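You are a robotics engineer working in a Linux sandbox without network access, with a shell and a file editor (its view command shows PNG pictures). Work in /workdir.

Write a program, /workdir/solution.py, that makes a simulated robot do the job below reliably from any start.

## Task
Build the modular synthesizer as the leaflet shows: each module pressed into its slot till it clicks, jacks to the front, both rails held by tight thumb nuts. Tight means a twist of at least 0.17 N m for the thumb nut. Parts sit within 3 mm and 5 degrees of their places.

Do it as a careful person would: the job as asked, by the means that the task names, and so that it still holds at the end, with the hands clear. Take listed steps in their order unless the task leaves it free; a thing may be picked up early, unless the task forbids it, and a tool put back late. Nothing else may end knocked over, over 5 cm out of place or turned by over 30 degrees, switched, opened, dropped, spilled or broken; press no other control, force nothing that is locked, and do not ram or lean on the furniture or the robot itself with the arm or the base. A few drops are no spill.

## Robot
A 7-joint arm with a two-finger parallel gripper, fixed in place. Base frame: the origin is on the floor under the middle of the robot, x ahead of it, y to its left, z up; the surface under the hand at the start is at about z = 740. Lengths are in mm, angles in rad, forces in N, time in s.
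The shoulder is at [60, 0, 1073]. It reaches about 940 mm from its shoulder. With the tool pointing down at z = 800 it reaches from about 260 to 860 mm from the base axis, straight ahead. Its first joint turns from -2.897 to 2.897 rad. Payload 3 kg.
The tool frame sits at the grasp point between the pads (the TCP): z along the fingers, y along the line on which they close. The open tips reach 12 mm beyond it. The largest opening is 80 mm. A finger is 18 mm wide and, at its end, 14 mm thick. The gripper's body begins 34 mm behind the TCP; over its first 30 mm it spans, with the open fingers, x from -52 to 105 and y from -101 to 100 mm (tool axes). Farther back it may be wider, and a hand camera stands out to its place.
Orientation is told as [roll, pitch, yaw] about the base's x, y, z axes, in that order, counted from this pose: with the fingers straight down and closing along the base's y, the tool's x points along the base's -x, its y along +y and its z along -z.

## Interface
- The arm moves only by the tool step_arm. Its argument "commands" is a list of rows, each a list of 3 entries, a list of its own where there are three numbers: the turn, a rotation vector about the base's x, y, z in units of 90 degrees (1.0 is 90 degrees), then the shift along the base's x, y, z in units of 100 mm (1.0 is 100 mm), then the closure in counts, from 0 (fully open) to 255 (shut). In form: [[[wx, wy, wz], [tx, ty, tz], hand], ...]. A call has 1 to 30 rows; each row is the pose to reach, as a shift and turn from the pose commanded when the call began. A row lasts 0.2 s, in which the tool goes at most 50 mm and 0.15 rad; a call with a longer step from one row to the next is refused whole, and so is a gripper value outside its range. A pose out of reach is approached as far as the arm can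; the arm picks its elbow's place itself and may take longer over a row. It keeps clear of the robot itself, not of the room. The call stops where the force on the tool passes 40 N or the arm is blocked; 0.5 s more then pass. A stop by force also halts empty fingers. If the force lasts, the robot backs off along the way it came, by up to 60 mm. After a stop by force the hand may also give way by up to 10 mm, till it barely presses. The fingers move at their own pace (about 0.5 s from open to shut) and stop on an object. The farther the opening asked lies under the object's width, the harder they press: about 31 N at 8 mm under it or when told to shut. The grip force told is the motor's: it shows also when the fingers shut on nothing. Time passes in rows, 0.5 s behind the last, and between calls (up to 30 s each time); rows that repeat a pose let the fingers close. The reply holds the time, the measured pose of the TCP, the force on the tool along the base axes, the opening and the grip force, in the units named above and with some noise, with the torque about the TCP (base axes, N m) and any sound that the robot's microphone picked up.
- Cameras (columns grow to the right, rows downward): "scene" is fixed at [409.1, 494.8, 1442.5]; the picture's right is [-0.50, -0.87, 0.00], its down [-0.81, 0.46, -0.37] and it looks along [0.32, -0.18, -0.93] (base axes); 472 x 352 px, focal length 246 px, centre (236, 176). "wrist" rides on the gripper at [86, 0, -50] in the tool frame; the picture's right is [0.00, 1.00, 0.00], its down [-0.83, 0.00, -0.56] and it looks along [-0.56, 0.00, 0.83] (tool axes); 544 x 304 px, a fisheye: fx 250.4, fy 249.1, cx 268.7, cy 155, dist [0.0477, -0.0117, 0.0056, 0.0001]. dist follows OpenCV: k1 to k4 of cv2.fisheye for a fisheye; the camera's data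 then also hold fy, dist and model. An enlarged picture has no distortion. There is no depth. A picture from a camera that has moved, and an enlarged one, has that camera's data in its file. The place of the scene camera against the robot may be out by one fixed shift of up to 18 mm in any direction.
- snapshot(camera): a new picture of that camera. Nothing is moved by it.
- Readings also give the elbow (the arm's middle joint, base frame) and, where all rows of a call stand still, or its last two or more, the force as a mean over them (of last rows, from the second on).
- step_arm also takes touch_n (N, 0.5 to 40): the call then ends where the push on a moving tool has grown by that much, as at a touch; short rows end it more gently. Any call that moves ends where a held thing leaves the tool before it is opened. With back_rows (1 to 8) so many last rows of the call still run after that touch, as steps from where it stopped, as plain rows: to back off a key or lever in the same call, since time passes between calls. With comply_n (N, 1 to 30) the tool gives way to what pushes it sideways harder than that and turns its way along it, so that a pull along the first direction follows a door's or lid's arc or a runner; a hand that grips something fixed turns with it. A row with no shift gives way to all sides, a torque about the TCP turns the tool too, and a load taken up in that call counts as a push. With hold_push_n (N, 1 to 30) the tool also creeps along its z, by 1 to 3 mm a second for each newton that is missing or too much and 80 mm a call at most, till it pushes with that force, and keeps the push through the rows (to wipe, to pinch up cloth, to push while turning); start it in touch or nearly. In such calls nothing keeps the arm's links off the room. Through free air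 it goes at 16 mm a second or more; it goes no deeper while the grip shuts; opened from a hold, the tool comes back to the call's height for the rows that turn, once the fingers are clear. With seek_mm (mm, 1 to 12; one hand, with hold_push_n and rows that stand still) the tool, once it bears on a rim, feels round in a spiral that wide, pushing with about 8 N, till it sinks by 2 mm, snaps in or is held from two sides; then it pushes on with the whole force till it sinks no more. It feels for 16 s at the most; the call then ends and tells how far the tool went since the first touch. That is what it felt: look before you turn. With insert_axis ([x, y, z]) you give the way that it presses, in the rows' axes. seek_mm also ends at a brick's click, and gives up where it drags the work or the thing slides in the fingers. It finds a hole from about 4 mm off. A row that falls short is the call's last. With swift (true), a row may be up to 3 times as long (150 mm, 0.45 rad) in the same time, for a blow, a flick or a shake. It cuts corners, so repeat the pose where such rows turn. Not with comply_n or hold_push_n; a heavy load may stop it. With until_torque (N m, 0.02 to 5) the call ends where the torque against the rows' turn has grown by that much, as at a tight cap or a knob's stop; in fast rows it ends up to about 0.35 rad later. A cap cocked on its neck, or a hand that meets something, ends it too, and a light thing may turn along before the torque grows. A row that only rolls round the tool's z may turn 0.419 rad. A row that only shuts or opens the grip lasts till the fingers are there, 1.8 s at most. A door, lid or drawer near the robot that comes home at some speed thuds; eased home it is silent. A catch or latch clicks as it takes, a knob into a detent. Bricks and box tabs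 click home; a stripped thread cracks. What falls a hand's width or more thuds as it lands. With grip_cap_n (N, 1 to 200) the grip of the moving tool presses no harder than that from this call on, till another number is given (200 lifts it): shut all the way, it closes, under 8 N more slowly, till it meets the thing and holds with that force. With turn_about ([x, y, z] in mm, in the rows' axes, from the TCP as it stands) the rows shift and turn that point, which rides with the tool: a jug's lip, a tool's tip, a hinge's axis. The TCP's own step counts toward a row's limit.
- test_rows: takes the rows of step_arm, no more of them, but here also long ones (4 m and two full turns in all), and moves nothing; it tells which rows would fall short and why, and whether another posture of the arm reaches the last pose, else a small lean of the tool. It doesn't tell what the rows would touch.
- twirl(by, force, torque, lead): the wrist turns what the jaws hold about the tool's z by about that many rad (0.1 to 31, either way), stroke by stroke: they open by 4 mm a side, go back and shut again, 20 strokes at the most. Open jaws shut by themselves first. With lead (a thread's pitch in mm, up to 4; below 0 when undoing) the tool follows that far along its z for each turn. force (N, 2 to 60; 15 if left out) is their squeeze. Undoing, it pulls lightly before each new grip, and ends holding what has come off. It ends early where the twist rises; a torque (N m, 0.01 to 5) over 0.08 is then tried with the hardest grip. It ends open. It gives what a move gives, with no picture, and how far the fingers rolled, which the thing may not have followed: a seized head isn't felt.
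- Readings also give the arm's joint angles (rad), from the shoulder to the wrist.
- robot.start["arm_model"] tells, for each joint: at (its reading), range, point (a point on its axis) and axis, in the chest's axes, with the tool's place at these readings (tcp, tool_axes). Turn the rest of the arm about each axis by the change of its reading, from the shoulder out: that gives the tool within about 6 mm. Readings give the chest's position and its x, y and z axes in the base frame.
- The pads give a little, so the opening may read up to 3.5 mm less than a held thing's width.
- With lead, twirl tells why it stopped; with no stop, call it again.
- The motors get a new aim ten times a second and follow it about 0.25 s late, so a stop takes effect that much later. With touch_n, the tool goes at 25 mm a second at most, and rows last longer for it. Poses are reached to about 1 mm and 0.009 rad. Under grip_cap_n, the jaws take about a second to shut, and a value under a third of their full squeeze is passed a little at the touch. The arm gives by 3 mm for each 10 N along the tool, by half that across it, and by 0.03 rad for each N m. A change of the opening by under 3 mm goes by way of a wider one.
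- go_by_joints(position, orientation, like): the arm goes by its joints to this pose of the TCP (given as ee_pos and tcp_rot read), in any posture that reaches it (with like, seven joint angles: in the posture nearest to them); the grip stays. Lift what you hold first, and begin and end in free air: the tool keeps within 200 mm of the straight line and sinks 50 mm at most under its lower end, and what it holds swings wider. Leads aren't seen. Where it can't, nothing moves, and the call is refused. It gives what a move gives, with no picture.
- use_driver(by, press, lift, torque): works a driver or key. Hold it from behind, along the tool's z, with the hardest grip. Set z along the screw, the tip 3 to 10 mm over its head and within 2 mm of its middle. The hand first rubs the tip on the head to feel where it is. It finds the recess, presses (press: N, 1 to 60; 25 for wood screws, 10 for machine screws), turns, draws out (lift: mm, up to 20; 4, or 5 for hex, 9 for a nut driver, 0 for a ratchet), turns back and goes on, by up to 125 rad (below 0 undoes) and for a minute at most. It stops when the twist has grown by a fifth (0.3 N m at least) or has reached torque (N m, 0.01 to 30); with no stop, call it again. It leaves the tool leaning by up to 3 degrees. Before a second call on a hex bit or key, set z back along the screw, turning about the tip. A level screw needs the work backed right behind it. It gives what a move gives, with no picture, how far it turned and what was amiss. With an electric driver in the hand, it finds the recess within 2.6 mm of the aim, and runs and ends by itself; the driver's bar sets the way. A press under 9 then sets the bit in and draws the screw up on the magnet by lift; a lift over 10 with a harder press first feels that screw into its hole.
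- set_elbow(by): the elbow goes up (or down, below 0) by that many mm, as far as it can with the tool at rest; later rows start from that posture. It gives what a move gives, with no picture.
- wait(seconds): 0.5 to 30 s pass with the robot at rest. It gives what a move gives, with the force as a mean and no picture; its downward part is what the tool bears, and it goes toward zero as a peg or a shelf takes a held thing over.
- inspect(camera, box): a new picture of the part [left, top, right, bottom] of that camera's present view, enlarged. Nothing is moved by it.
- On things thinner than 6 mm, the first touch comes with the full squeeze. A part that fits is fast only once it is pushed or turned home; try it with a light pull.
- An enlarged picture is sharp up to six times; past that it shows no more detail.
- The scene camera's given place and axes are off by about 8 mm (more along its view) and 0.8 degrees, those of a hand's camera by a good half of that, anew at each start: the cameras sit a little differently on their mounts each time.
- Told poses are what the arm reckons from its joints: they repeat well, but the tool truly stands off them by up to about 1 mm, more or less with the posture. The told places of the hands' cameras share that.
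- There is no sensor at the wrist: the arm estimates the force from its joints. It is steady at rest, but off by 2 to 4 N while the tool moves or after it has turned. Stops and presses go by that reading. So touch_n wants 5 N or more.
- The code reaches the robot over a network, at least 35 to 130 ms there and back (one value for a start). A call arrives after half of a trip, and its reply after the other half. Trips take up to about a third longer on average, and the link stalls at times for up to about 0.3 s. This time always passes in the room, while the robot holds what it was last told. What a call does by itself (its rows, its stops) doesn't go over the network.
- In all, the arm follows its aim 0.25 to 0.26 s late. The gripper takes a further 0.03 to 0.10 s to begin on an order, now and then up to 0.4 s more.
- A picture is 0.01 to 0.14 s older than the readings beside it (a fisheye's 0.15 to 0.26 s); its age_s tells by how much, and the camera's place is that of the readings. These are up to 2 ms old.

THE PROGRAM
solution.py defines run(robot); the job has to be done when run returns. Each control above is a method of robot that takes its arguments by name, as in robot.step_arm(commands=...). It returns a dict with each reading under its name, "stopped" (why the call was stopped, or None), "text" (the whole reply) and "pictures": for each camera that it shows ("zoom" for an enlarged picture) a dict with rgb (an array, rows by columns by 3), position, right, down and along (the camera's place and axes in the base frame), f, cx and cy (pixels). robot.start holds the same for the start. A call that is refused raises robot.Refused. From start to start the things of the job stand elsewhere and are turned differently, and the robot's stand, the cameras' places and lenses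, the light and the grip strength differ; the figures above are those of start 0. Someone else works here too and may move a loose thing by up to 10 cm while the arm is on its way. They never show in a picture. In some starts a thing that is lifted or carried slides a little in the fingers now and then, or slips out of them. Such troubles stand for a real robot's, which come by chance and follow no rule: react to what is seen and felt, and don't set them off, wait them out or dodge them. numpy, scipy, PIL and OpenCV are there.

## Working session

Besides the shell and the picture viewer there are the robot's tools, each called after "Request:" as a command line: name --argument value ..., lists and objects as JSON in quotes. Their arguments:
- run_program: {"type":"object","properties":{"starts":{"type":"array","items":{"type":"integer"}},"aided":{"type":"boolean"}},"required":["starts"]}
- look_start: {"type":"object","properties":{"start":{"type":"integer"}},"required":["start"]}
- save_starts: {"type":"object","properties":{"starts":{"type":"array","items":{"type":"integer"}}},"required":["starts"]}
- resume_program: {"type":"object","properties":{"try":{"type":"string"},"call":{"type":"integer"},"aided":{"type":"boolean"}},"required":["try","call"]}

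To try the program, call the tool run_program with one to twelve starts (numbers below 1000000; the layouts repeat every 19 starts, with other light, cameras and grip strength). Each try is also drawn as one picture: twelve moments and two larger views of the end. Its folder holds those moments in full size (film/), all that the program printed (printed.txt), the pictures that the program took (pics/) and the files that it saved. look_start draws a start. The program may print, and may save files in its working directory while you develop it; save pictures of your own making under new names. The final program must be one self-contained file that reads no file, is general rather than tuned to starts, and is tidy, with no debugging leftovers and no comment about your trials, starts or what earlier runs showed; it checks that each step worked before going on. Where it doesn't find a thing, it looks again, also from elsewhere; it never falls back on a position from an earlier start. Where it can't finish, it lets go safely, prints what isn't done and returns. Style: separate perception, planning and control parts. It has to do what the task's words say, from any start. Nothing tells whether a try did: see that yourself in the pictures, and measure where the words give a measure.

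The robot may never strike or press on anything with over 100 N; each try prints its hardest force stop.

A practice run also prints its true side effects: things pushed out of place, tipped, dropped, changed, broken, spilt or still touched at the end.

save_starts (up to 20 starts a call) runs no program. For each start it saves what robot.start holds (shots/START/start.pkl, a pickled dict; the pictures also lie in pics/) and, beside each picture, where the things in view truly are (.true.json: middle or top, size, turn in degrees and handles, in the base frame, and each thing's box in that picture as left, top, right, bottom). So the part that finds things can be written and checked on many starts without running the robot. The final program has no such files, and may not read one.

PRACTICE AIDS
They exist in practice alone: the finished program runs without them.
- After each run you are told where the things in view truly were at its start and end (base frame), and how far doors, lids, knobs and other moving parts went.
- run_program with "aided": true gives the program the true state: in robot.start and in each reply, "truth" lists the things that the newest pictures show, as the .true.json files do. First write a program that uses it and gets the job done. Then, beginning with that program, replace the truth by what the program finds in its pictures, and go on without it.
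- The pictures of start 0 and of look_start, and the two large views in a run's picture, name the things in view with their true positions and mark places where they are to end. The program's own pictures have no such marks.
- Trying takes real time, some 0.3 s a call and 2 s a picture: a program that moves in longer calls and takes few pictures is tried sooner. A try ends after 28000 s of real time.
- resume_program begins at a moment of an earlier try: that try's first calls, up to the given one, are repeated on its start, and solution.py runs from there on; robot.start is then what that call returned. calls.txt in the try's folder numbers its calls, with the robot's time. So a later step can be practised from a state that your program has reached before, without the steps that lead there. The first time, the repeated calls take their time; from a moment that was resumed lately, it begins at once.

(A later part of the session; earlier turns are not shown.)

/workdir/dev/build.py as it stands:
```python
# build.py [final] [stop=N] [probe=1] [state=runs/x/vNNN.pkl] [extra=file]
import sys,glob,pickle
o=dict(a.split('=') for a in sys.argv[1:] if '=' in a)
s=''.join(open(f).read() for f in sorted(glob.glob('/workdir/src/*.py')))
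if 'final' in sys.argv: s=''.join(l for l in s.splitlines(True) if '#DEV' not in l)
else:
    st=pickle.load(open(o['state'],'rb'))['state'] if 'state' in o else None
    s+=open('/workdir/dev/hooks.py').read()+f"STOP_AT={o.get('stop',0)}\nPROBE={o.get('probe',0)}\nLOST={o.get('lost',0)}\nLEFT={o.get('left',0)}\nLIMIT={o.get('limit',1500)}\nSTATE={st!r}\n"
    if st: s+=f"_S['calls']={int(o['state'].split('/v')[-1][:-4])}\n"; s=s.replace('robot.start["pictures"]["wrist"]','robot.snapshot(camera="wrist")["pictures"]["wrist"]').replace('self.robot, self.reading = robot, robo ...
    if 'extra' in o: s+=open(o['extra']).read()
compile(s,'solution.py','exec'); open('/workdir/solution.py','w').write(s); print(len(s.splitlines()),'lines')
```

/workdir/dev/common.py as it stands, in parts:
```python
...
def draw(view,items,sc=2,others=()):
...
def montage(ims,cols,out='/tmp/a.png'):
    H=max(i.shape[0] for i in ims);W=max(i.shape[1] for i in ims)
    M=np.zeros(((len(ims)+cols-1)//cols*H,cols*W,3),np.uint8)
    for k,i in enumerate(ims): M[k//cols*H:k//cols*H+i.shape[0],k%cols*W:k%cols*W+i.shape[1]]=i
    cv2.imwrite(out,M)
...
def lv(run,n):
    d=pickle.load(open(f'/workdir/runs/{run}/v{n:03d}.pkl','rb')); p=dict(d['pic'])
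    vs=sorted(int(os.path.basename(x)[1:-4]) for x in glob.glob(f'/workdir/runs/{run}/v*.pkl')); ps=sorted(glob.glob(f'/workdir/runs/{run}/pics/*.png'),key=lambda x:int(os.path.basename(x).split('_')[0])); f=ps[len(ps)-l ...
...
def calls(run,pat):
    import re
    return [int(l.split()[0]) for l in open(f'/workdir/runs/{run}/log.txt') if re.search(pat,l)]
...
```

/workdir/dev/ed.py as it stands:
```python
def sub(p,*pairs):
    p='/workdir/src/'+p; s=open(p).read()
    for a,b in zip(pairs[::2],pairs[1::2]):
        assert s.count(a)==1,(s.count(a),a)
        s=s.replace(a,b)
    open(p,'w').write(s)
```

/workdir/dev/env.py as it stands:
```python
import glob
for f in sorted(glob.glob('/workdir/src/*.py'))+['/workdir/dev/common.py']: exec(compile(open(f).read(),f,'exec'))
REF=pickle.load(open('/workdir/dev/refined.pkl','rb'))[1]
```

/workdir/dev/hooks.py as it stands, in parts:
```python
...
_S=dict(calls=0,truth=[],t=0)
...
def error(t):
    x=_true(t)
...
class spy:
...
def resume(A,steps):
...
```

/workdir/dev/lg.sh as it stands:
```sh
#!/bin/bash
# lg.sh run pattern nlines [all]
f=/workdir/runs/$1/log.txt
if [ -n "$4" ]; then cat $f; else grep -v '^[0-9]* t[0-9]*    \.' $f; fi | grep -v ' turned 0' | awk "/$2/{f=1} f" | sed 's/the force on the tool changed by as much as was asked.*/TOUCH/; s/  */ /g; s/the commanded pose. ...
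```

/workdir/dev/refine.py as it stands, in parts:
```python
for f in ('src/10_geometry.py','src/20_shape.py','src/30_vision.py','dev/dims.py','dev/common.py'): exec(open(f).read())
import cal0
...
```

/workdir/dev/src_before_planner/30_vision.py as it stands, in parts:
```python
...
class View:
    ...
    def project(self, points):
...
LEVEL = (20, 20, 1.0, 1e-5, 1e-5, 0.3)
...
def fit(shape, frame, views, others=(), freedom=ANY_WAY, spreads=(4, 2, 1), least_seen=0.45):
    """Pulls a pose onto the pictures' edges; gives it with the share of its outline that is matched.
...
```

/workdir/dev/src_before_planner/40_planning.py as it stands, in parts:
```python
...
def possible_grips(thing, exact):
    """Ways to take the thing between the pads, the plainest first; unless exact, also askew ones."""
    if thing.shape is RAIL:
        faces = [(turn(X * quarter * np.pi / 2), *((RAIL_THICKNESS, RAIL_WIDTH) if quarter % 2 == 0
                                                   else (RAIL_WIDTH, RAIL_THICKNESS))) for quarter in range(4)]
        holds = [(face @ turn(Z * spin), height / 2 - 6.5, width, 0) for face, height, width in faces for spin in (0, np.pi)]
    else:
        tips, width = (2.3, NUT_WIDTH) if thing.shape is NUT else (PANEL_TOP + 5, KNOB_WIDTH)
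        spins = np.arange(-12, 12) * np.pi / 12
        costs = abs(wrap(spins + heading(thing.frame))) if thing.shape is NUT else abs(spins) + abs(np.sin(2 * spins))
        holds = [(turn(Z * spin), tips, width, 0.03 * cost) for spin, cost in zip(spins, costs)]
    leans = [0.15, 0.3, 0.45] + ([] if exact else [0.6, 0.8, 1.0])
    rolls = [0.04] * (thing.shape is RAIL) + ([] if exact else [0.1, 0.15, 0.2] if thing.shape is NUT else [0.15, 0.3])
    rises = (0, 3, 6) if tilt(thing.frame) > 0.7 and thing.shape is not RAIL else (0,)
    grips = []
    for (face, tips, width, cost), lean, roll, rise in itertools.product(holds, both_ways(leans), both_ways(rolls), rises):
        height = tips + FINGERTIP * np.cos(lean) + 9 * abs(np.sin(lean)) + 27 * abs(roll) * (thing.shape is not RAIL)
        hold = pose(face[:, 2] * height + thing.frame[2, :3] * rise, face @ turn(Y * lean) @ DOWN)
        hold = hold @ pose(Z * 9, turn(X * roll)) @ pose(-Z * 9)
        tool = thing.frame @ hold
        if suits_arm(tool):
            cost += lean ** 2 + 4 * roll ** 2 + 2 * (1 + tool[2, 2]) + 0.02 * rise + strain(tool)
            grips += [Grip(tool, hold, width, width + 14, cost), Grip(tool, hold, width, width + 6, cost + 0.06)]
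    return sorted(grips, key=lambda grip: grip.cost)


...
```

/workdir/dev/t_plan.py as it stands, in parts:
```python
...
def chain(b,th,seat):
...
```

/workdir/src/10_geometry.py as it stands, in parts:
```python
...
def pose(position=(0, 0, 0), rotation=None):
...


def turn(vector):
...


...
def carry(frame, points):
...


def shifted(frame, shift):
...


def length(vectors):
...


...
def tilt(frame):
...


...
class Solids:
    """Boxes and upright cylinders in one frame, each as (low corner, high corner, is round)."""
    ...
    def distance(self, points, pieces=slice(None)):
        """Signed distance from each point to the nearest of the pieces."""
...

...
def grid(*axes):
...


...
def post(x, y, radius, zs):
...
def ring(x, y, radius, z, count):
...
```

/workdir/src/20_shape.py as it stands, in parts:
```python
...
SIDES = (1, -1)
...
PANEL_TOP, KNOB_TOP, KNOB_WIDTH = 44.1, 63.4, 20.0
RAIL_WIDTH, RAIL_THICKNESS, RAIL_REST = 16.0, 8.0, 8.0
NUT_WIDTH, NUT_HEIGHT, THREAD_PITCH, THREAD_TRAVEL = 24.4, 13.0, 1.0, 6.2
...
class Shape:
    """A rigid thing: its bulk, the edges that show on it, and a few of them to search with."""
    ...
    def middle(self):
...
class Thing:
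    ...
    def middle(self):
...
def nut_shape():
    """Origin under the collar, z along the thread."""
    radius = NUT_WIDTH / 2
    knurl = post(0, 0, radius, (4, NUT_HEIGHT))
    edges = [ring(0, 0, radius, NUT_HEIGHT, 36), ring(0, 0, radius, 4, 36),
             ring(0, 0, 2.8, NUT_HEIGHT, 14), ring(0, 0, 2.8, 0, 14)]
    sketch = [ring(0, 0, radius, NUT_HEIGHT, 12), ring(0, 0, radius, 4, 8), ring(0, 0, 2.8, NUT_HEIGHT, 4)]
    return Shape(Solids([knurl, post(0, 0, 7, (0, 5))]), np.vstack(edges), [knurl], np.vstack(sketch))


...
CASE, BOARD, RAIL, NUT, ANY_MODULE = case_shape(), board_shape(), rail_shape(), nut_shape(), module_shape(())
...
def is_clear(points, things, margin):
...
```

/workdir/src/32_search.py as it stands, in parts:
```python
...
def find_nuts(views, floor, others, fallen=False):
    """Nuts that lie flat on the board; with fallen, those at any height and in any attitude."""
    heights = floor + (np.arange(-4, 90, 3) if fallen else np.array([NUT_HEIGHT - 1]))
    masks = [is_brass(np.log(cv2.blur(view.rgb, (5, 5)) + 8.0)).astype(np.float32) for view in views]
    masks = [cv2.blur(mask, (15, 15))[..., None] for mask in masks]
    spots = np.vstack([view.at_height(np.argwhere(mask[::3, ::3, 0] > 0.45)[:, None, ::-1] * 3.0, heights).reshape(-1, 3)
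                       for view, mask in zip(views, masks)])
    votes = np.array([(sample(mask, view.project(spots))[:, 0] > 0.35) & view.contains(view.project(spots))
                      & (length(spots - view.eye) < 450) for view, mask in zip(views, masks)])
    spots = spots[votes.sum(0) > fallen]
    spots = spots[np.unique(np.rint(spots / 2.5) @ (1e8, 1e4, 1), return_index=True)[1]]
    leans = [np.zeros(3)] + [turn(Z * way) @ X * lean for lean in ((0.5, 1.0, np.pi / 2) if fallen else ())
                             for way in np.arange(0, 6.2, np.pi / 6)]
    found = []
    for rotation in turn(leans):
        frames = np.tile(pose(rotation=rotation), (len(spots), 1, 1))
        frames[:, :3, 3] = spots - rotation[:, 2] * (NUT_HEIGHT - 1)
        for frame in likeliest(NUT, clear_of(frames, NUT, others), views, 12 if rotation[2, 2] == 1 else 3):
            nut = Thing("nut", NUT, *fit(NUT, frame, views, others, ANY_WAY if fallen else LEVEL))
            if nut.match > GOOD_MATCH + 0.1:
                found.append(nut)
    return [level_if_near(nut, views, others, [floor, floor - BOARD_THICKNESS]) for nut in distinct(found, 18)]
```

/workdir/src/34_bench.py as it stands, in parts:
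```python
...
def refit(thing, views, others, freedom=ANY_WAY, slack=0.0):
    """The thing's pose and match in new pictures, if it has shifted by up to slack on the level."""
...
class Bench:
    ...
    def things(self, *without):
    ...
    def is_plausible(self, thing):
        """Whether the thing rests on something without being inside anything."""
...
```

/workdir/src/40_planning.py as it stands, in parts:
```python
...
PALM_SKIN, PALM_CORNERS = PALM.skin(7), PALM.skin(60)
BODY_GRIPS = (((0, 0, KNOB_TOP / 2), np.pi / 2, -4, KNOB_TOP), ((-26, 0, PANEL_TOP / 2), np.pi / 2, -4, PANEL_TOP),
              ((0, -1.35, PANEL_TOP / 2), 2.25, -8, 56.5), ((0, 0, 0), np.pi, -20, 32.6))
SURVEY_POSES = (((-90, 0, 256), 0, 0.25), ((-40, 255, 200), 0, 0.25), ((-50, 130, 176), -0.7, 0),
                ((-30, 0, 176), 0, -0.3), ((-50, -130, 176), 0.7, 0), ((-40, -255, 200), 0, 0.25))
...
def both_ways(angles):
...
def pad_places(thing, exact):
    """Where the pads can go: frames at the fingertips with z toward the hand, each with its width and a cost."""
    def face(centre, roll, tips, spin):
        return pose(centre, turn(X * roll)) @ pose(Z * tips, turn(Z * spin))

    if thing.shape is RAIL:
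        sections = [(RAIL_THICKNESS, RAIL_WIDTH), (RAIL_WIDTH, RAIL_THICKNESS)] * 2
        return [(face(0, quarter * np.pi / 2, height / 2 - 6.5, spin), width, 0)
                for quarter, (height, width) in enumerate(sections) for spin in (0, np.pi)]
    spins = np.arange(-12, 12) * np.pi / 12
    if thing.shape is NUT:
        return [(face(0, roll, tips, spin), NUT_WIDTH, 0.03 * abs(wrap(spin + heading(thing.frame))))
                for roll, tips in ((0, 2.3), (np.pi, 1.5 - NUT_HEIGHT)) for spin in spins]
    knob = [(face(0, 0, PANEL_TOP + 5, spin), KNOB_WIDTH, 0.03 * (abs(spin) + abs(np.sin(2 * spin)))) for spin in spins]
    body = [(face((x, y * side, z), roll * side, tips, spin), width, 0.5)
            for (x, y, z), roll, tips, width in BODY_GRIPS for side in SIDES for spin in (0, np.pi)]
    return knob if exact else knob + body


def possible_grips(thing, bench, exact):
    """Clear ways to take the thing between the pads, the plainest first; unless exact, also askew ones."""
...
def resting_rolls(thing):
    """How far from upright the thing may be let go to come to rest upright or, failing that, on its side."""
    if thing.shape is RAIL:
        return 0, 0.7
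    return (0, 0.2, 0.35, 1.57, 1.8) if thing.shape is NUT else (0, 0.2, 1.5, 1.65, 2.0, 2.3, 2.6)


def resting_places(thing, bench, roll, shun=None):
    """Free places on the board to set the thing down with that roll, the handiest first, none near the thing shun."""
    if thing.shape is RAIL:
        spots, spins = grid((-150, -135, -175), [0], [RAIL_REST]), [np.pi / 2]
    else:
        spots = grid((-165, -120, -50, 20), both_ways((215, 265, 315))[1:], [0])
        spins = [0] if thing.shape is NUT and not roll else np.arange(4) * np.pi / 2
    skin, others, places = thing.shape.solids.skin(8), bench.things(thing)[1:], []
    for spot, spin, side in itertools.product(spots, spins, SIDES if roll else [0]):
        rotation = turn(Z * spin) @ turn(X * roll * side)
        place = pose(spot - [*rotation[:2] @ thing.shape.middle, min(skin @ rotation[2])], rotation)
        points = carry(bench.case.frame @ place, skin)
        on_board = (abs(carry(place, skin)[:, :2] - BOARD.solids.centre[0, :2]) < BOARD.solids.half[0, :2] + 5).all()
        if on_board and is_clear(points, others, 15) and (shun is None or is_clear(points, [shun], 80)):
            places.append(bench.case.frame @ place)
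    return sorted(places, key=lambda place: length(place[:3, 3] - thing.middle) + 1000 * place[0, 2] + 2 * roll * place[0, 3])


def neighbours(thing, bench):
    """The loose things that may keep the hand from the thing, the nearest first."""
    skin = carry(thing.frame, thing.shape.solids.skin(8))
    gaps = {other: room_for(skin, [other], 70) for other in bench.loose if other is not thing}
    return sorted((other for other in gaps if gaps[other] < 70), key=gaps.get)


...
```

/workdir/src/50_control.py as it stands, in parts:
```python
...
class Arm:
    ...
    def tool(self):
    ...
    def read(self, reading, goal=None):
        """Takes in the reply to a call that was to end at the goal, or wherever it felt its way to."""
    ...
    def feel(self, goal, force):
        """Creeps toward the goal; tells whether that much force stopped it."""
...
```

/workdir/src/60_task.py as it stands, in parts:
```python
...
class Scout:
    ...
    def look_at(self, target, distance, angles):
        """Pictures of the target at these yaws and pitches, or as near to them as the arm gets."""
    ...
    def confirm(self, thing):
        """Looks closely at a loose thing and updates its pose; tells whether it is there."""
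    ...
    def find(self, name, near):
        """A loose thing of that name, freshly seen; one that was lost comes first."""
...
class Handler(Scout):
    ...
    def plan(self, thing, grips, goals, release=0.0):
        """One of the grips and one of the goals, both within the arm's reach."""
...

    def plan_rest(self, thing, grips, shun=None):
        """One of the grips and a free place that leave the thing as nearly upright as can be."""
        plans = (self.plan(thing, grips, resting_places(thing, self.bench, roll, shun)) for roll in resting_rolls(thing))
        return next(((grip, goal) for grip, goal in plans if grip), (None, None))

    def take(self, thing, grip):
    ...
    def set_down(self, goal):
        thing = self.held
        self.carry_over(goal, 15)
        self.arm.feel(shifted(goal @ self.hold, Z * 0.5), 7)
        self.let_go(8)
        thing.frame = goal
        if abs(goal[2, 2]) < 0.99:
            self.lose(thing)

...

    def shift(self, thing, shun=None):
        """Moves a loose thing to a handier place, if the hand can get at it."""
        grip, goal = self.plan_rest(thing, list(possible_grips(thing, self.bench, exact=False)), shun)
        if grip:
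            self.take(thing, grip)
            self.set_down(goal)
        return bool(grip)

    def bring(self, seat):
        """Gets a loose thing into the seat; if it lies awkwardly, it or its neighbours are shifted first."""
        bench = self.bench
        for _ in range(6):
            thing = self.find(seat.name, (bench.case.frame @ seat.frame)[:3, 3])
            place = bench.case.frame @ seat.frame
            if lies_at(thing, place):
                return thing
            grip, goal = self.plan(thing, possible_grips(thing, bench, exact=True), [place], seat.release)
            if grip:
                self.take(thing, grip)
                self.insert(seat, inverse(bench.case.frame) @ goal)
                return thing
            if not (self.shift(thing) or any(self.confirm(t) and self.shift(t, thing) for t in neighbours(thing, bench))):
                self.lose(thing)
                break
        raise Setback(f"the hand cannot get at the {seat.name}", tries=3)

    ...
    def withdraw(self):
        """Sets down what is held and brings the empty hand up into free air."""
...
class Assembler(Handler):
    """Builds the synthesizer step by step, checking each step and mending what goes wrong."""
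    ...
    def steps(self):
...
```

```bash
cd /workdir && cat > /tmp/e3.py <<'EOF'
exec(open('/workdir/dev/ed.py').read())
s=open('/workdir/src/40_planning.py').read()
a=s.index('def resting_places'); b=s.index('def neighbours')
s=s[:a]+'''def resting_places(thing, bench, roll, shunned):
    """Free places on the board to set the thing down with that roll; those that leave it handy come first."""
    if thing.shape is RAIL:
        spots, spins = grid((-150, -135, -175), [0], [RAIL_REST]), [np.pi / 2]
    else:
        spots = grid((-167, -120, -50, 20), both_ways((215, 265, 315))[1:], [0])
        spins = [0] if thing.shape is NUT and not roll else np.arange(4) * np.pi / 2
    skin, others, places = thing.shape.solids.skin(8), bench.things(thing)[1:], []
    for spot, spin, side in itertools.product(spots, spins, SIDES if roll else [0]):
        rotation = turn(Z * spin) @ turn(X * roll * side)
        local = pose(spot - [*rotation[:2] @ thing.shape.middle, min(skin @ rotation[2])], rotation)
        place = bench.case.frame @ local
        points = carry(place, skin)
        if BOARD.solids.distance(carry(local, skin) * [1, 1, 0]).max() < 5 and is_clear(points, others, 12):
            turned_away, crowding = place[0, 2], sum(not is_clear(points, [other], 80) for other in shunned)
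            cost = length(place[:3, 3] - thing.middle) + 1000 * (turned_away + 2 * crowding) + 2 * roll * spot[0]
            places.append((cost, place))
    return [place for _, place in sorted(places, key=lambda pair: pair[0])]


'''+s[b:]
open('/workdir/src/40_planning.py','w').write(s)
sub('40_planning.py',
'''BODY_GRIPS = (((0, 0, KNOB_TOP / 2), np.pi / 2, -4, KNOB_TOP), ((-26, 0, PANEL_TOP / 2), np.pi / 2, -4, PANEL_TOP),
              ((0, -1.35, PANEL_TOP / 2), 2.25, -8, 56.5), ((0, 0, 0), np.pi, -20, 32.6))
''','''BODY_GRIPS = (  # on a module: centre, roll about its length, fingertips' level, width, cost
    ((0, 0, KNOB_TOP / 2), np.pi / 2, -4, KNOB_TOP, 0.5),
    ((-26, 0, PANEL_TOP / 2), np.pi / 2, -4, PANEL_TOP, 0.55),
    ((0, 0, 0), np.pi, -20, 32.6, 0.5),
    ((0, -1.35, PANEL_TOP / 2), 2.25, -8, 56.5, 3))
''',
'''width, 0.5)
            for (x, y, z), roll, tips, width in BODY_GRIPS''','''width, cost)
            for (x, y, z), roll, tips, width, cost in BODY_GRIPS''')
sub('60_task.py',
'def plan_rest(self, thing, grips, shun=None):','def plan_rest(self, thing, grips, shunned=()):',
'resting_places(thing, self.bench, roll, shun))','resting_places(thing, self.bench, roll, shunned))',
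'''def shift(self, thing, shun=None):
        """Moves a loose thing to a handier place, if the hand can get at it."""''','''def shift(self, thing, shunned):
        """Moves a loose thing to a handier place, away from the shunned things, if the hand can get at it."""''',
'exact=False)), shun)','exact=False)), shunned)',
'''        bench = self.bench
        for _ in range(6):''','''        bench, awkward = self.bench, []
        for _ in range(6):''',
'''            if not (self.shift(thing) or any(self.confirm(t) and self.shift(t, thing) for t in neighbours(thing, bench))):
''','''            awkward.append(replace(thing))
            movable = itertools.chain([thing], filter(self.confirm, neighbours(thing, bench)))
            if not any(self.shift(other, awkward) for other in movable):
''',
'''self.arm.feel(shifted(goal @ self.hold, Z * 0.5), 7)''','''self.arm.feel(shifted(goal @ self.hold, -Z * 3), 6)''')
sub('20_shape.py',
'''             ring(0, 0, 2.8, NUT_HEIGHT, 14), ring(0, 0, 2.8, 0, 14)]''','''             ring(0, 0, 2.8, NUT_HEIGHT, 14), ring(0, 0, 2.8, 0, 14), ring(0, 0, 7, 0, 20)]''')
EOF
python3 /tmp/e3.py; grep -a -A6 "===== .*nut" runs/025_start106/log.txt | head -8 | cut -c1-150; ls runs/025_start106 | grep '^v2[3-9]' | tr '\n' ' '
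```

```text
211 t293 ===== back left nut
213 t296    . [740.7, 409.7, 874.6] [0.0, -0.047, -0.002] F [-1.0, 1.8, 0.2] Tz -0.14 g 80.0 0.0
214 t296 confirm nut [745.57 410.34 760.41] [ 0.23  0.12  0.59  0.   -0.   -0.  ] 0.57 | err [0.57 0.34 0.41] yaw -90.0 tilt 0
215 t296 take nut [744.94 410.97 770.86   0.79  -0.07  -0.07] 38.4 0.21
216 t300    . [740.9, 409.6, 874.8] [0.002, -0.049, -0.002] F [-1.18, 1.91, 0.06] Tz -0.15 g 38.2 0.1
217 t303    . [742.7, 413.2, 800.7] [-0.094, -0.002, 0.784] F [-1.2, 0.6, -0.2] Tz -0.11 g 38.2 0.1
218 t303 still [-0.85 -0.68  1.85  0.04  0.08  0.  ] 0.72
--
v231.pkl v235.pkl v240.pkl v245.pkl v247.pkl v266.pkl v271.pkl v275.pkl v280.pkl v285.pkl v288.pkl 
```

```bash
cd /workdir && cat > dev/x_nuts.py <<'EOF'

def run(robot):
    robot=spy(robot); A=Assembler(robot); resume(A,list(A.steps())); b=A.bench; arm=A.arm
    spots=[(-120,260),(-150,-250),(-60,320),(-70,-300)]
    for nut,spot,(roll,h) in zip(sorted([t for t in b.loose if t.name=='nut'],key=lambda t:-abs(t.middle[1]-b.case.middle[1])),spots,((1.57,0),(1.75,12),(0.7,2),(1.3,40))):
        A.confirm(nut); skin=NUT.solids.skin(4); goals=[]
        for spin in np.arange(8)*np.pi/4:
            R=turn(Z*spin)@turn(X*roll); goals.append(b.case.frame@pose((*spot,h-min(skin@R[2])),R))
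        grip,goal=A.plan(nut,possible_grips(nut,b,False),goals)
        if not grip: print('no plan',roll); continue
        try: A.take(nut,grip); A.set_down(goal)
        except Setback as e: print(e)
        A.withdraw(); p=carry(b.case.frame,(*spot,10))
        A.look_at(p+Z*10,290,[(0,0.4),(1.2,0.15),(0,-0.05),(-1.1,0.15)])
        x=min([t for t in _S['truth'] if t['name'].startswith('thumb')],key=lambda t:length(t['centre']-p))
        A.look_at(np.array(x['centre'],float),185,[(0,0.1),(0.9,0),(-0.9,0),(0,0.5)])
        print(roll,h,_S['calls'],p,x)
EOF
python3 dev/build.py state=runs/025_start106/v214.pkl left=5 extra=dev/x_nuts.py
```

```text
1880 lines
```

Request:
resume_program --try "025_start106" --call 214 --aided true

```text
start 106: the program ran to its end; ended at 413 s after 88 calls; force stops 0; side effects: none; picture: runs/034_start106/film.png
truly, at the start (base frame, mm): clamp rail middle [556.0, 210.0, 766.0], turned -90.0 degrees; clamp rail middle [508.0, 210.0, 766.0], turned -90.0 degrees; oscillator module middle [630.0, -55.0, 786.0], turned -90.0 degrees; noise module middle [630.0, 540.0, 786.0], turned -90.0 degrees; filter module middle [630.0, 475.0, 786.0], turned -90.0 degrees; envelope module middle [630.0, 410.0, 786.0], turned -90.0 degrees; delay module middle [630.0, -120.0, 786.0], turned -90.0 degrees; output module middle [630.0, 10.0, 786.0], turned -90.0 degrees; thumb nut middle [735.0, 463.0, 760.0], turned -120.0 degrees; thumb nut middle [745.0, 410.0, 760.0], turned -90.0 degrees; thumb nut middle [739.0, 28.0, 760.0], turned 129.0 degrees; thumb nut middle [745.0, -60.0, 760.0], turned -90.0 degrees
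truly, at the end (base frame, mm): clamp rail middle [748.0, 211.0, 811.0], turned -90.0 degrees; clamp rail middle [616.0, 210.0, 811.0], turned -90.0 degrees; oscillator module middle [682.0, 308.0, 794.0], turned -90.0 degrees; noise module middle [682.0, 269.0, 794.0], turned -90.0 degrees; filter module middle [682.0, 230.0, 794.0], turned -90.0 degrees; envelope module middle [682.0, 191.0, 794.0], turned -90.0 degrees; delay module middle [682.0, 152.0, 794.0], turned -90.0 degrees; output module middle [682.0, 113.0, 794.0], turned -90.0 degrees; thumb nut middle [735.0, 463.0, 760.0], turned -120.0 degrees; thumb nut middle [622.0, 528.0, 760.0], turned 13.0 degrees; thumb nut middle [612.0, -81.0, 767.0], turned -179.0 degrees; thumb nut middle [745.0, -60.0, 760.0], turned -90.0 degrees; folded yellow t-shirt middle [813.0, -310.0, 777.0], turned -89.0 degrees; folded yellow t-shirt middle [822.0, -317.0, 756.0], turned -91.0 degrees; pile board middle [820.0, -315.0, 743.0], turned -90.0 degrees; module case middle [682.0, 210.0, 790.0], turned -90.0 degrees
no plan 1.57
no plan 1.75
0.7 2 261 [621.55 530.66 763.49] {'name': 'thumb nut', 'centre': [622.0, 528.0, 760.0], 'size': [25.0, 25.0, 13.0], 'yaw': 13.0, 'tilt': 0, 'foot_top_z': [754.0, 767.0]}
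1.3 40 302 [612.41 -89.36 763.49] {'name': 'thumb nut', 'centre': [612.0, -81.0, 767.0], 'size': [25.0, 25.0, 13.0], 'yaw': -179.0, 'tilt': 90, 'foot_top_z': [749.0, 784.0]}
```

```bash
cd /workdir && python3 - <<'EOF'
exec(open('/workdir/dev/ed.py').read())
sub('40_planning.py','(0, 0.2, 0.35, 1.57, 1.8)','(0, 0.3, 0.6, 0.9, 1.57, 1.88)')
sub('32_search.py','''    leans = [np.zeros(3)] + [turn(Z * way) @ X * lean for lean in ((0.5, 1.0, np.pi / 2) if fallen else ())
                             for way in np.arange(0, 6.2, np.pi / 6)]
''','''    leans = [0 * X]
    if fallen:
        leans += [np.pi * X] + [turn(Z * way) @ X * lean for way, lean in grid(np.arange(12) * np.pi / 6, (0.5, 1, 1.57))]
''','''12 if rotation[2, 2] == 1 else 3''','''12 if abs(rotation[2, 2]) > 0.99 else 3''')
EOF
cat > dev/x_nuts.py <<'EOF'

def run(robot):
    robot=spy(robot); A=Assembler(robot); resume(A,list(A.steps())); b=A.bench; arm=A.arm
    A.lost_at=np.array([612.,-85,760]); nut=A.find('nut',A.lost_at); print(nut.middle,tilt(nut.frame),nut.match)
    grip,goal=A.plan(nut,possible_grips(nut,b,False),resting_places(nut,b,2.4,[]))
    A.take(nut,grip); A.set_down(goal); nut=A.find('nut',A.lost_at); print(_S['calls'],nut.middle,tilt(nut.frame),nut.match,error(nut))
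EOF
python3 dev/build.py state=runs/034_start106/v302.pkl left=5 extra=dev/x_nuts.py
```

```text
1870 lines
```

Request:
resume_program --try "034_start106" --call 302 --aided true

```text
start 106: the program crashed; ended at 459 s after 19 calls; force stops 0; side effects: none; picture: runs/035_start106/film.png
truly, at the start (base frame, mm): clamp rail middle [556.0, 210.0, 766.0], turned -90.0 degrees; clamp rail middle [508.0, 210.0, 766.0], turned -90.0 degrees; oscillator module middle [630.0, -55.0, 786.0], turned -90.0 degrees; noise module middle [630.0, 540.0, 786.0], turned -90.0 degrees; filter module middle [630.0, 475.0, 786.0], turned -90.0 degrees; envelope module middle [630.0, 410.0, 786.0], turned -90.0 degrees; delay module middle [630.0, -120.0, 786.0], turned -90.0 degrees; output module middle [630.0, 10.0, 786.0], turned -90.0 degrees; thumb nut middle [735.0, 463.0, 760.0], turned -120.0 degrees; thumb nut middle [745.0, 410.0, 760.0], turned -90.0 degrees; thumb nut middle [739.0, 28.0, 760.0], turned 129.0 degrees; thumb nut middle [745.0, -60.0, 760.0], turned -90.0 degrees
truly, at the end (base frame, mm): clamp rail middle [748.0, 211.0, 811.0], turned -90.0 degrees; clamp rail middle [616.0, 210.0, 811.0], turned -90.0 degrees; oscillator module middle [682.0, 308.0, 794.0], turned -90.0 degrees; noise module middle [682.0, 269.0, 794.0], turned -90.0 degrees; filter module middle [682.0, 230.0, 794.0], turned -90.0 degrees; envelope module middle [682.0, 191.0, 794.0], turned -90.0 degrees; delay module middle [682.0, 152.0, 794.0], turned -90.0 degrees; output module middle [682.0, 113.0, 794.0], turned -90.0 degrees; thumb nut middle [735.0, 463.0, 760.0], turned -120.0 degrees; thumb nut middle [622.0, 528.0, 760.0],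 turned 13.0 degrees; thumb nut middle [612.0, -81.0, 767.0], turned -179.0 degrees; thumb nut middle [745.0, -60.0, 760.0], turned -90.0 degrees; folded yellow t-shirt middle [813.0, -310.0, 777.0], turned -89.0 degrees; folded yellow t-shirt middle [822.0, -317.0, 756.0], turned -91.0 degrees; pile board middle [820.0, -315.0, 743.0], turned -90.0 degrees; module case middle [682.0, 210.0, 790.0], turned -90.0 degrees
[745.55 -59.63 760.38] 2.1073424255447017e-08 0.6540016315517218
Traceback (most recent call last):
  File "solution.py", line 1870, in run
    A.take(nut,grip); A.set_down(goal); nut=A.find('nut',A.lost_at); print(_S['calls'],nut.middle,tilt(nut.frame),nut.match,error(nut))
    ~~~~~~^^^^^^^^^^
  File "solution.py", line 1525, in take
    note("take", thing.name, hand_numbers(grip.tool), grip.opening, grip.cost)  #DEV
                                          ^^^^^^^^^
AttributeError: 'NoneType' object has no attribute 'tool'
```

```bash
cd /workdir && W=170 dev/lg.sh 035_start106 '' 70
```

```text
307 t415 found nut [744.98 -59.7 760.01] 0.0 0.67 False
318 t426 found nut [745.17 -59.51 759.53] 0.0 0.66 False
321 t459 confirm nut [745.55 -59.63 760.38] [ 0.23 0.03 -0.09 -0. -0. -0.01] 0.65 | err [0.55 0.37 0.38] yaw -90.0 tilt 0
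```

```bash
cd /workdir && ls runs/035_start106/v*; ls runs/034_start106/v* | tail -9 | tr '\n' ' '; cat > /tmp/v.py <<'EOF'
exec(open('/workdir/dev/env.py').read())
def allv(R): return sorted(int(os.path.basename(x)[1:-4]) for x in glob.glob(f'runs/{R}/v*.pkl'))
ims=[]
for R,ns in (('035_start106',allv('035_start106')[1:5]),('034_start106',allv('034_start106')[-4:])):
    vs=[lv(R,n) for n in ns]; b=vs[0].bench
    c=np.array([612.,-81,766.2]); best=[]
    for a in np.arange(12)*np.pi/6:
        Rm=turn(Z*a)@turn(X*np.pi/2); best.append(fit(NUT,pose(c-Rm[:,2]*6.5,Rm),vs,b.things()))
    print([round(m,2) for _,m in best]); f,m=max(best,key=lambda x:x[1]); print(f,m,b.is_plausible(Thing('nut',NUT,f)))
    for v in vs:
        u=(v.size-v.project(c)).astype(int); 
        for items in ([],[(NUT,f)]):
            im=draw(v,items,3); h=50*3; x,y=u*3; ims.append(im[max(y-h,0):y+h,max(x-h,0):x+h])
montage(ims[0:8:2]+ims[1:8:2]+ims[8::2]+ims[9::2],4)
EOF
python3 /tmp/v.py
```

```text
runs/035_start106/v307.pkl
runs/035_start106/v309.pkl
runs/035_start106/v312.pkl
runs/035_start106/v315.pkl
runs/035_start106/v318.pkl
runs/035_start106/v321.pkl
runs/034_start106/v273.pkl runs/034_start106/v281.pkl runs/034_start106/v284.pkl runs/034_start106/v287.pkl runs/034_start106/v290.pkl runs/034_start106/v293.pkl runs/034_start106/v296.pkl runs/034_start106/v299.pkl runs/034_start106/v302.pkl [np.float64(0.35), np.float64(0.32), np.float64(0.18), np.float64(0.2), np.float64(0.14), np.float64(0.41), np.float64(0.41), np.float64(0.41), np.float64(0.21), np.float64(0.21), np.float64(0.16), np.float64(0.32)]
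[[ -1.    -0.    -0.02 611.84]
 [ -0.02   0.     1.   -87.39]
 [ -0.     1.    -0.   766.62]
 [  0.     0.     0.     1.  ]] 0.4141468547428755 True
[np.float64(0.39), np.float64(0.2), np.float64(0.15), np.float64(0.24), np.float64(0.12), np.float64(0.48), np.float64(0.48), np.float64(0.48), np.float64(0.13), np.float64(0.26), np.float64(0.15), np.float64(0.39)]
[[ -1.     0.    -0.02 611.69]
 [ -0.02  -0.01   1.   -87.52]
 [  0.     1.     0.01 766.38]
 [  0.     0.     0.     1.  ]] 0.4841519826967585 True
```

View /tmp/a.png

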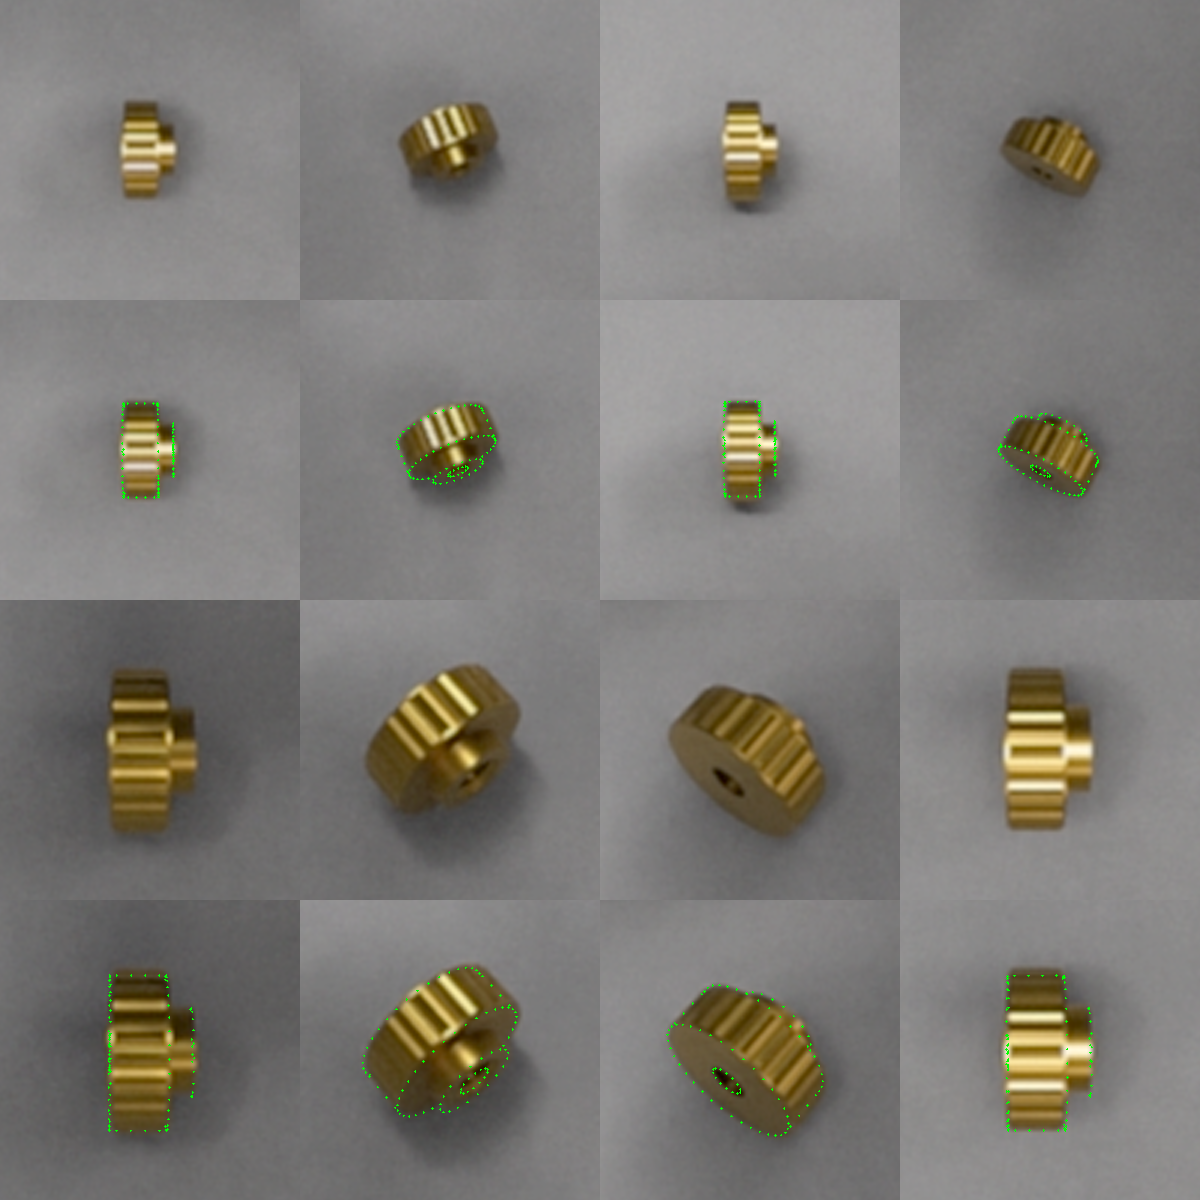

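```bash
cd /workdir && python3 - <<'EOF'
exec(open('/workdir/dev/ed.py').read())
sub('20_shape.py','''    knurl = post(0, 0, radius, (4, NUT_HEIGHT))
''','''    knurl, collar = post(0, 0, radius, (4, NUT_HEIGHT)), post(0, 0, 6.3, (0, 4.7))
''','ring(0, 0, 7, 0, 20)','ring(0, 0, 6.3, 0, 20)','Solids([knurl, post(0, 0, 7, (0, 5))]), np.vstack(edges), [knurl],','Solids([knurl, collar]), np.vstack(edges), [knurl, collar],')
EOF
cat > dev/x_nuts.py <<'EOF'

def run(robot):
    robot=spy(robot); A=Assembler(robot); resume(A,list(A.steps())); b=A.bench; arm=A.arm
    nut=Thing('nut',NUT,pose((611.7,-87.5,766.4),turn(Z*(np.pi+.02))@turn(X*np.pi/2))); b.loose.append(nut)
    grip,goal=A.plan(nut,possible_grips(nut,b,False),resting_places(nut,b,2.4,[]))
    A.take(nut,grip); A.set_down(goal); p=nut.middle
    A.look_at(p+Z*10,290,[(0,0.4),(1.2,0.15),(0,-0.05),(-1.1,0.15)])
    x=min([t for t in _S['truth'] if t['name'].startswith('thumb')],key=lambda t:length(t['centre']-p))
    A.look_at(np.array(x['centre'],float),185,[(0,0.1),(0.9,0),(-0.9,0),(0,0.5)])
    print(_S['calls'],p,x)
EOF
python3 dev/build.py state=runs/034_start106/v302.pkl left=5 extra=dev/x_nuts.py
```

```text
1874 lines
```

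Request:
resume_program --try "034_start106" --call 302 --aided true

```text
start 106: the program ran to its end; ended at 463 s after 40 calls; force stops 0; side effects: none; picture: runs/036_start106/film.png
truly, at the start (base frame, mm): clamp rail middle [556.0, 210.0, 766.0], turned -90.0 degrees; clamp rail middle [508.0, 210.0, 766.0], turned -90.0 degrees; oscillator module middle [630.0, -55.0, 786.0], turned -90.0 degrees; noise module middle [630.0, 540.0, 786.0], turned -90.0 degrees; filter module middle [630.0, 475.0, 786.0], turned -90.0 degrees; envelope module middle [630.0, 410.0, 786.0], turned -90.0 degrees; delay module middle [630.0, -120.0, 786.0], turned -90.0 degrees; output module middle [630.0, 10.0, 786.0], turned -90.0 degrees; thumb nut middle [735.0, 463.0, 760.0], turned -120.0 degrees; thumb nut middle [745.0, 410.0, 760.0], turned -90.0 degrees; thumb nut middle [739.0, 28.0, 760.0], turned 129.0 degrees; thumb nut middle [745.0, -60.0, 760.0], turned -90.0 degrees
truly, at the end (base frame, mm): clamp rail middle [748.0, 211.0, 811.0], turned -90.0 degrees; clamp rail middle [616.0, 210.0, 811.0], turned -90.0 degrees; oscillator module middle [682.0, 308.0, 794.0], turned -90.0 degrees; noise module middle [682.0, 269.0, 794.0], turned -90.0 degrees; filter module middle [682.0, 230.0, 794.0], turned -90.0 degrees; envelope module middle [682.0, 191.0, 794.0], turned -90.0 degrees; delay module middle [682.0, 152.0, 794.0], turned -90.0 degrees; output module middle [682.0, 113.0, 794.0], turned -90.0 degrees; thumb nut middle [735.0, 463.0, 760.0], turned -120.0 degrees; thumb nut middle [622.0, 528.0, 760.0], turned 13.0 degrees; thumb nut middle [508.0, -104.0, 760.0], turned -73.0 degrees; thumb nut middle [745.0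, -60.0, 760.0], turned -90.0 degrees; folded yellow t-shirt middle [813.0, -310.0, 777.0], turned -89.0 degrees; grey kit board middle [630.0, 210.0, 753.0], turned -90.0 degrees; module case middle [682.0, 210.0, 790.0], turned -90.0 degrees; folded yellow t-shirt middle [822.0, -317.0, 756.0], turned -91.0 degrees
342 [ 515.43 -104.49  766.52] {'name': 'thumb nut', 'centre': [508.0, -104.0, 760.0], 'size': [25.0, 25.0, 13.0], 'yaw': -73.0, 'tilt': 180, 'foot_top_z': [754.0, 767.0]}
```

```bash
cd /workdir && W=170 dev/lg.sh 036_start106 '' 70
```

```text
305 t0 take nut [611.77 -90.82 769.4 -1.55 0.77 0.02] 38.4 1.31
308 t420 still [-0.77 -0.33 1.21 0.21 0. -0.63] 0.67
313 t430 held nut [-0.15 0.56 0.73 0.12 0.11 -0.42] 0.71 | err [-0.07 0.88 0.76] yaw -75.0 tilt 137
```

```bash
cd /workdir && cat >> dev/common.py <<'EOF'
def allv(R): return sorted(int(os.path.basename(x)[1:-4]) for x in glob.glob(f'/workdir/runs/{R}/v*.pkl'))
def crop(v,items,c,h=50,sc=3):
    x,y=((v.size-v.project(np.array(c,float)))*sc).astype(int); im=draw(v,items,sc); h*=sc; return im[max(y-h,0):y+h,max(x-h,0):x+h]
EOF
cat > /tmp/v.py <<'EOF'
exec(open('/workdir/dev/env.py').read())
ims=[]; R='036_start106'
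for ns in (allv(R)[-8:-4],allv(R)[-4:]):
    vs=[lv(R,n) for n in ns]; b=vs[0].bench
    c=np.array([508.,-104,760.2])
    for use in (vs,vs[:1],vs[1:2],vs[3:]):
        r=[]
        for roll in (0,np.pi):
            Rm=turn(X*roll); t=refit(Thing('nut',NUT,pose(c-Rm[:,2]*6.5,Rm)),use,b.things(),LEVEL,8); r+=[t.middle,round(t.match,2)]
        print(len(use),*r)
    ims+=[crop(v,[(NUT,t.frame)],c) for v in vs]
montage(ims,4)
for R,n in (('025_start106',214),('035_start106',321)):
    v=lv(R,n); b=v.bench; th=min([t for t in b.loose if t.name=='nut'],key=lambda t:length(t.middle-v.tool[:3,3])); c=th.middle
    for roll in (0,np.pi):
        Rm=turn(X*roll); t=refit(Thing('nut',NUT,pose(c-Rm[:,2]*6.5,Rm)),[v],b.things(th),LEVEL,8); print(R,t.middle,round(t.match,2))
EOF
python3 /tmp/v.py
```

```text
4 [ 507.35 -103.37  758.06] 0.6 [ 507.58 -103.53  759.72] 0.55
1 [ 507.41 -103.71  760.46] 0.74 [ 507.31 -103.71  760.44] 0.53
1 [ 508.38 -104.27  760.41] 0.71 [ 508.61 -103.62  760.51] 0.56
1 [ 507.2  -102.3   760.03] 0.71 [ 507.53 -103.27  760.15] 0.59
4 [ 507.93 -103.65  757.07] 0.56 [ 508.06 -103.65  760.11] 0.49
1 [ 506.97 -103.64  759.91] 0.72 [ 508.   -103.67  760.65] 0.58
1 [ 507.3  -105.1   759.96] 0.66 [ 508.22 -104.07  760.62] 0.61
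1 [ 508.83 -103.33  760.72] 0.68 [ 509.21 -103.32  760.39] 0.4
025_start106 [745.65 410.33 760.27] 0.57
025_start106 [747.23 410.38 759.82] 0.29
035_start106 [745.39 -59.62 760.79] 0.66
035_start106 [746.7  -59.68 761.21] 0.43
```

View /tmp/a.png

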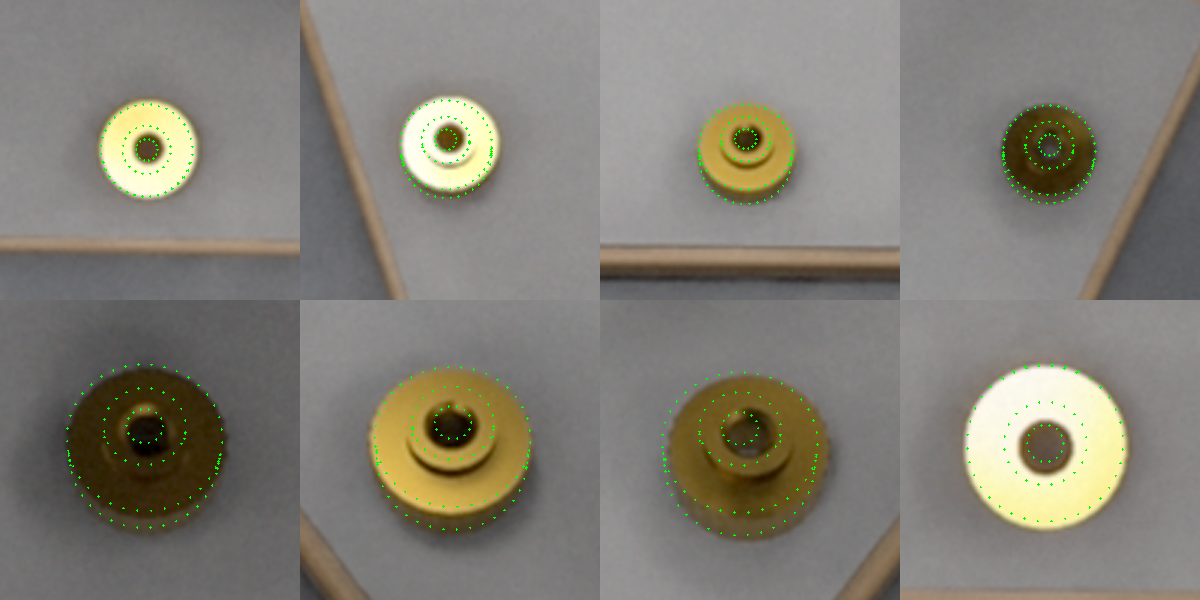

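```bash
cd /workdir && cat > /tmp/v.py <<'EOF'
exec(open('/workdir/dev/env.py').read())
VERBOSE=False
COL=Shape(NUT.solids,np.vstack([ring(0,0,6.5,z,24) for z in (0,4)]))
FLIP=pose(Z*(NUT_HEIGHT+4),turn(X*np.pi))
def score(t,use,o): return round(float(fit(COL,t.frame@FLIP,use,o,(.3,.3,.3,1e-5,1e-5,1e-5),(2,1),0.2)[1]),2)
R='036_start106'
for ns in (allv(R)[-8:-4],allv(R)[-4:]):
    vs=[lv(R,n) for n in ns]; b=vs[0].bench
    c=np.array([508.,-104,760.2])
    for use in (vs,vs[:3],vs[:1],vs[1:2],vs[2:3],vs[3:]):
        t=refit(Thing('nut',NUT,pose(c-Z*6.5)),use,b.things(),LEVEL,8); print(len(use),t.middle,score(t,use,b.things()))
for R in ['024_start%d'%s for s in (97,99,100,101,102,103,104)]+['025_start%d'%s for s in (105,106,107,108,109)]:
    out=[]
    for n in calls(R,'confirm nut'):
        try: v=lv(R,n)
        except Exception: continue
        b=v.bench; th=min([t for t in b.loose if t.name=='nut'],key=lambda t:length(t.middle-v.tool[:3,3]))
        t=refit(th,[v],b.things(th),LEVEL,8); out.append((round(float(t.match),2),score(t,[v],b.things(th))))
    print(R,out)
EOF
python3 /tmp/v.py
```

```text
4 [ 507.35 -103.37  758.06] 0.2
3 [ 507.5  -103.83  759.73] 0.19
1 [ 507.41 -103.71  760.46] 0.03
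1 [ 508.38 -104.27  760.41] 0.24
1 [ 505.42 -103.65  760.08] 0.45
1 [ 507.2  -102.3   760.03] 0.27
4 [ 507.93 -103.65  757.07] 0.23
3 [ 507.84 -103.64  757.19] 0.29
1 [ 506.97 -103.64  759.91] 0.19
1 [ 507.3  -105.1   759.96] 0.5
1 [ 506.61 -102.22  759.81] 0.32
1 [ 508.83 -103.33  760.72] 0.05
024_start97 [(0.68, 0.09), (0.67, 0.07), (0.6, 0.1), (0.58, 0.12), (0.67, 0.12), (0.68, 0.06), (0.67, 0.05), (0.62, 0.1), (0.68, 0.08)]
024_start99 [(0.7, 0.04), (0.59, 0.14), (0.69, 0.08), (0.73, 0.07)]
024_start100 [(0.73, 0.02), (0.72, 0.01), (0.67, 0.02), (0.66, 0.02)]
024_start101 [(0.69, 0.04), (0.63, 0.03), (0.65, 0.18), (0.73, 0.06), (0.75, 0.05), (0.56, 0.03), (0.67, 0.05), (0.59, 0.0), (0.47, 0.0), (0.11, 0.05), (0.25, 0.16), (0.56, 0.0), (0.49, 0.19), (0.53, 0.27), (0.55, 0.21)]
024_start102 [(0.72, 0.04), (0.69, 0.07), (0.68, 0.01), (0.74, 0.03)]
024_start103 [(0.7, 0.05), (0.67, 0.09), (0.71, 0.05), (0.72, 0.07)]
024_start104 [(0.71, 0.09), (0.64, 0.07), (0.66, 0.1), (0.67, 0.08)]
025_start105 [(0.71, 0.01), (0.71, 0.06), (0.75, 0.04), (0.75, 0.03)]
025_start106 [(0.57, 0.03), (0.65, 0.06), (0.67, 0.06), (0.65, 0.04), (0.65, 0.08)]
025_start107 [(0.7, 0.05), (0.68, 0.05), (0.72, 0.03), (0.74, 0.07)]
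025_start108 [(0.69, 0.03), (0.72, 0.01), (0.67, 0.04), (0.7, 0.02)]
025_start109 [(0.74, 0.03), (0.71, 0.04), (0.72, 0.05), (0.77, 0.06)]
```

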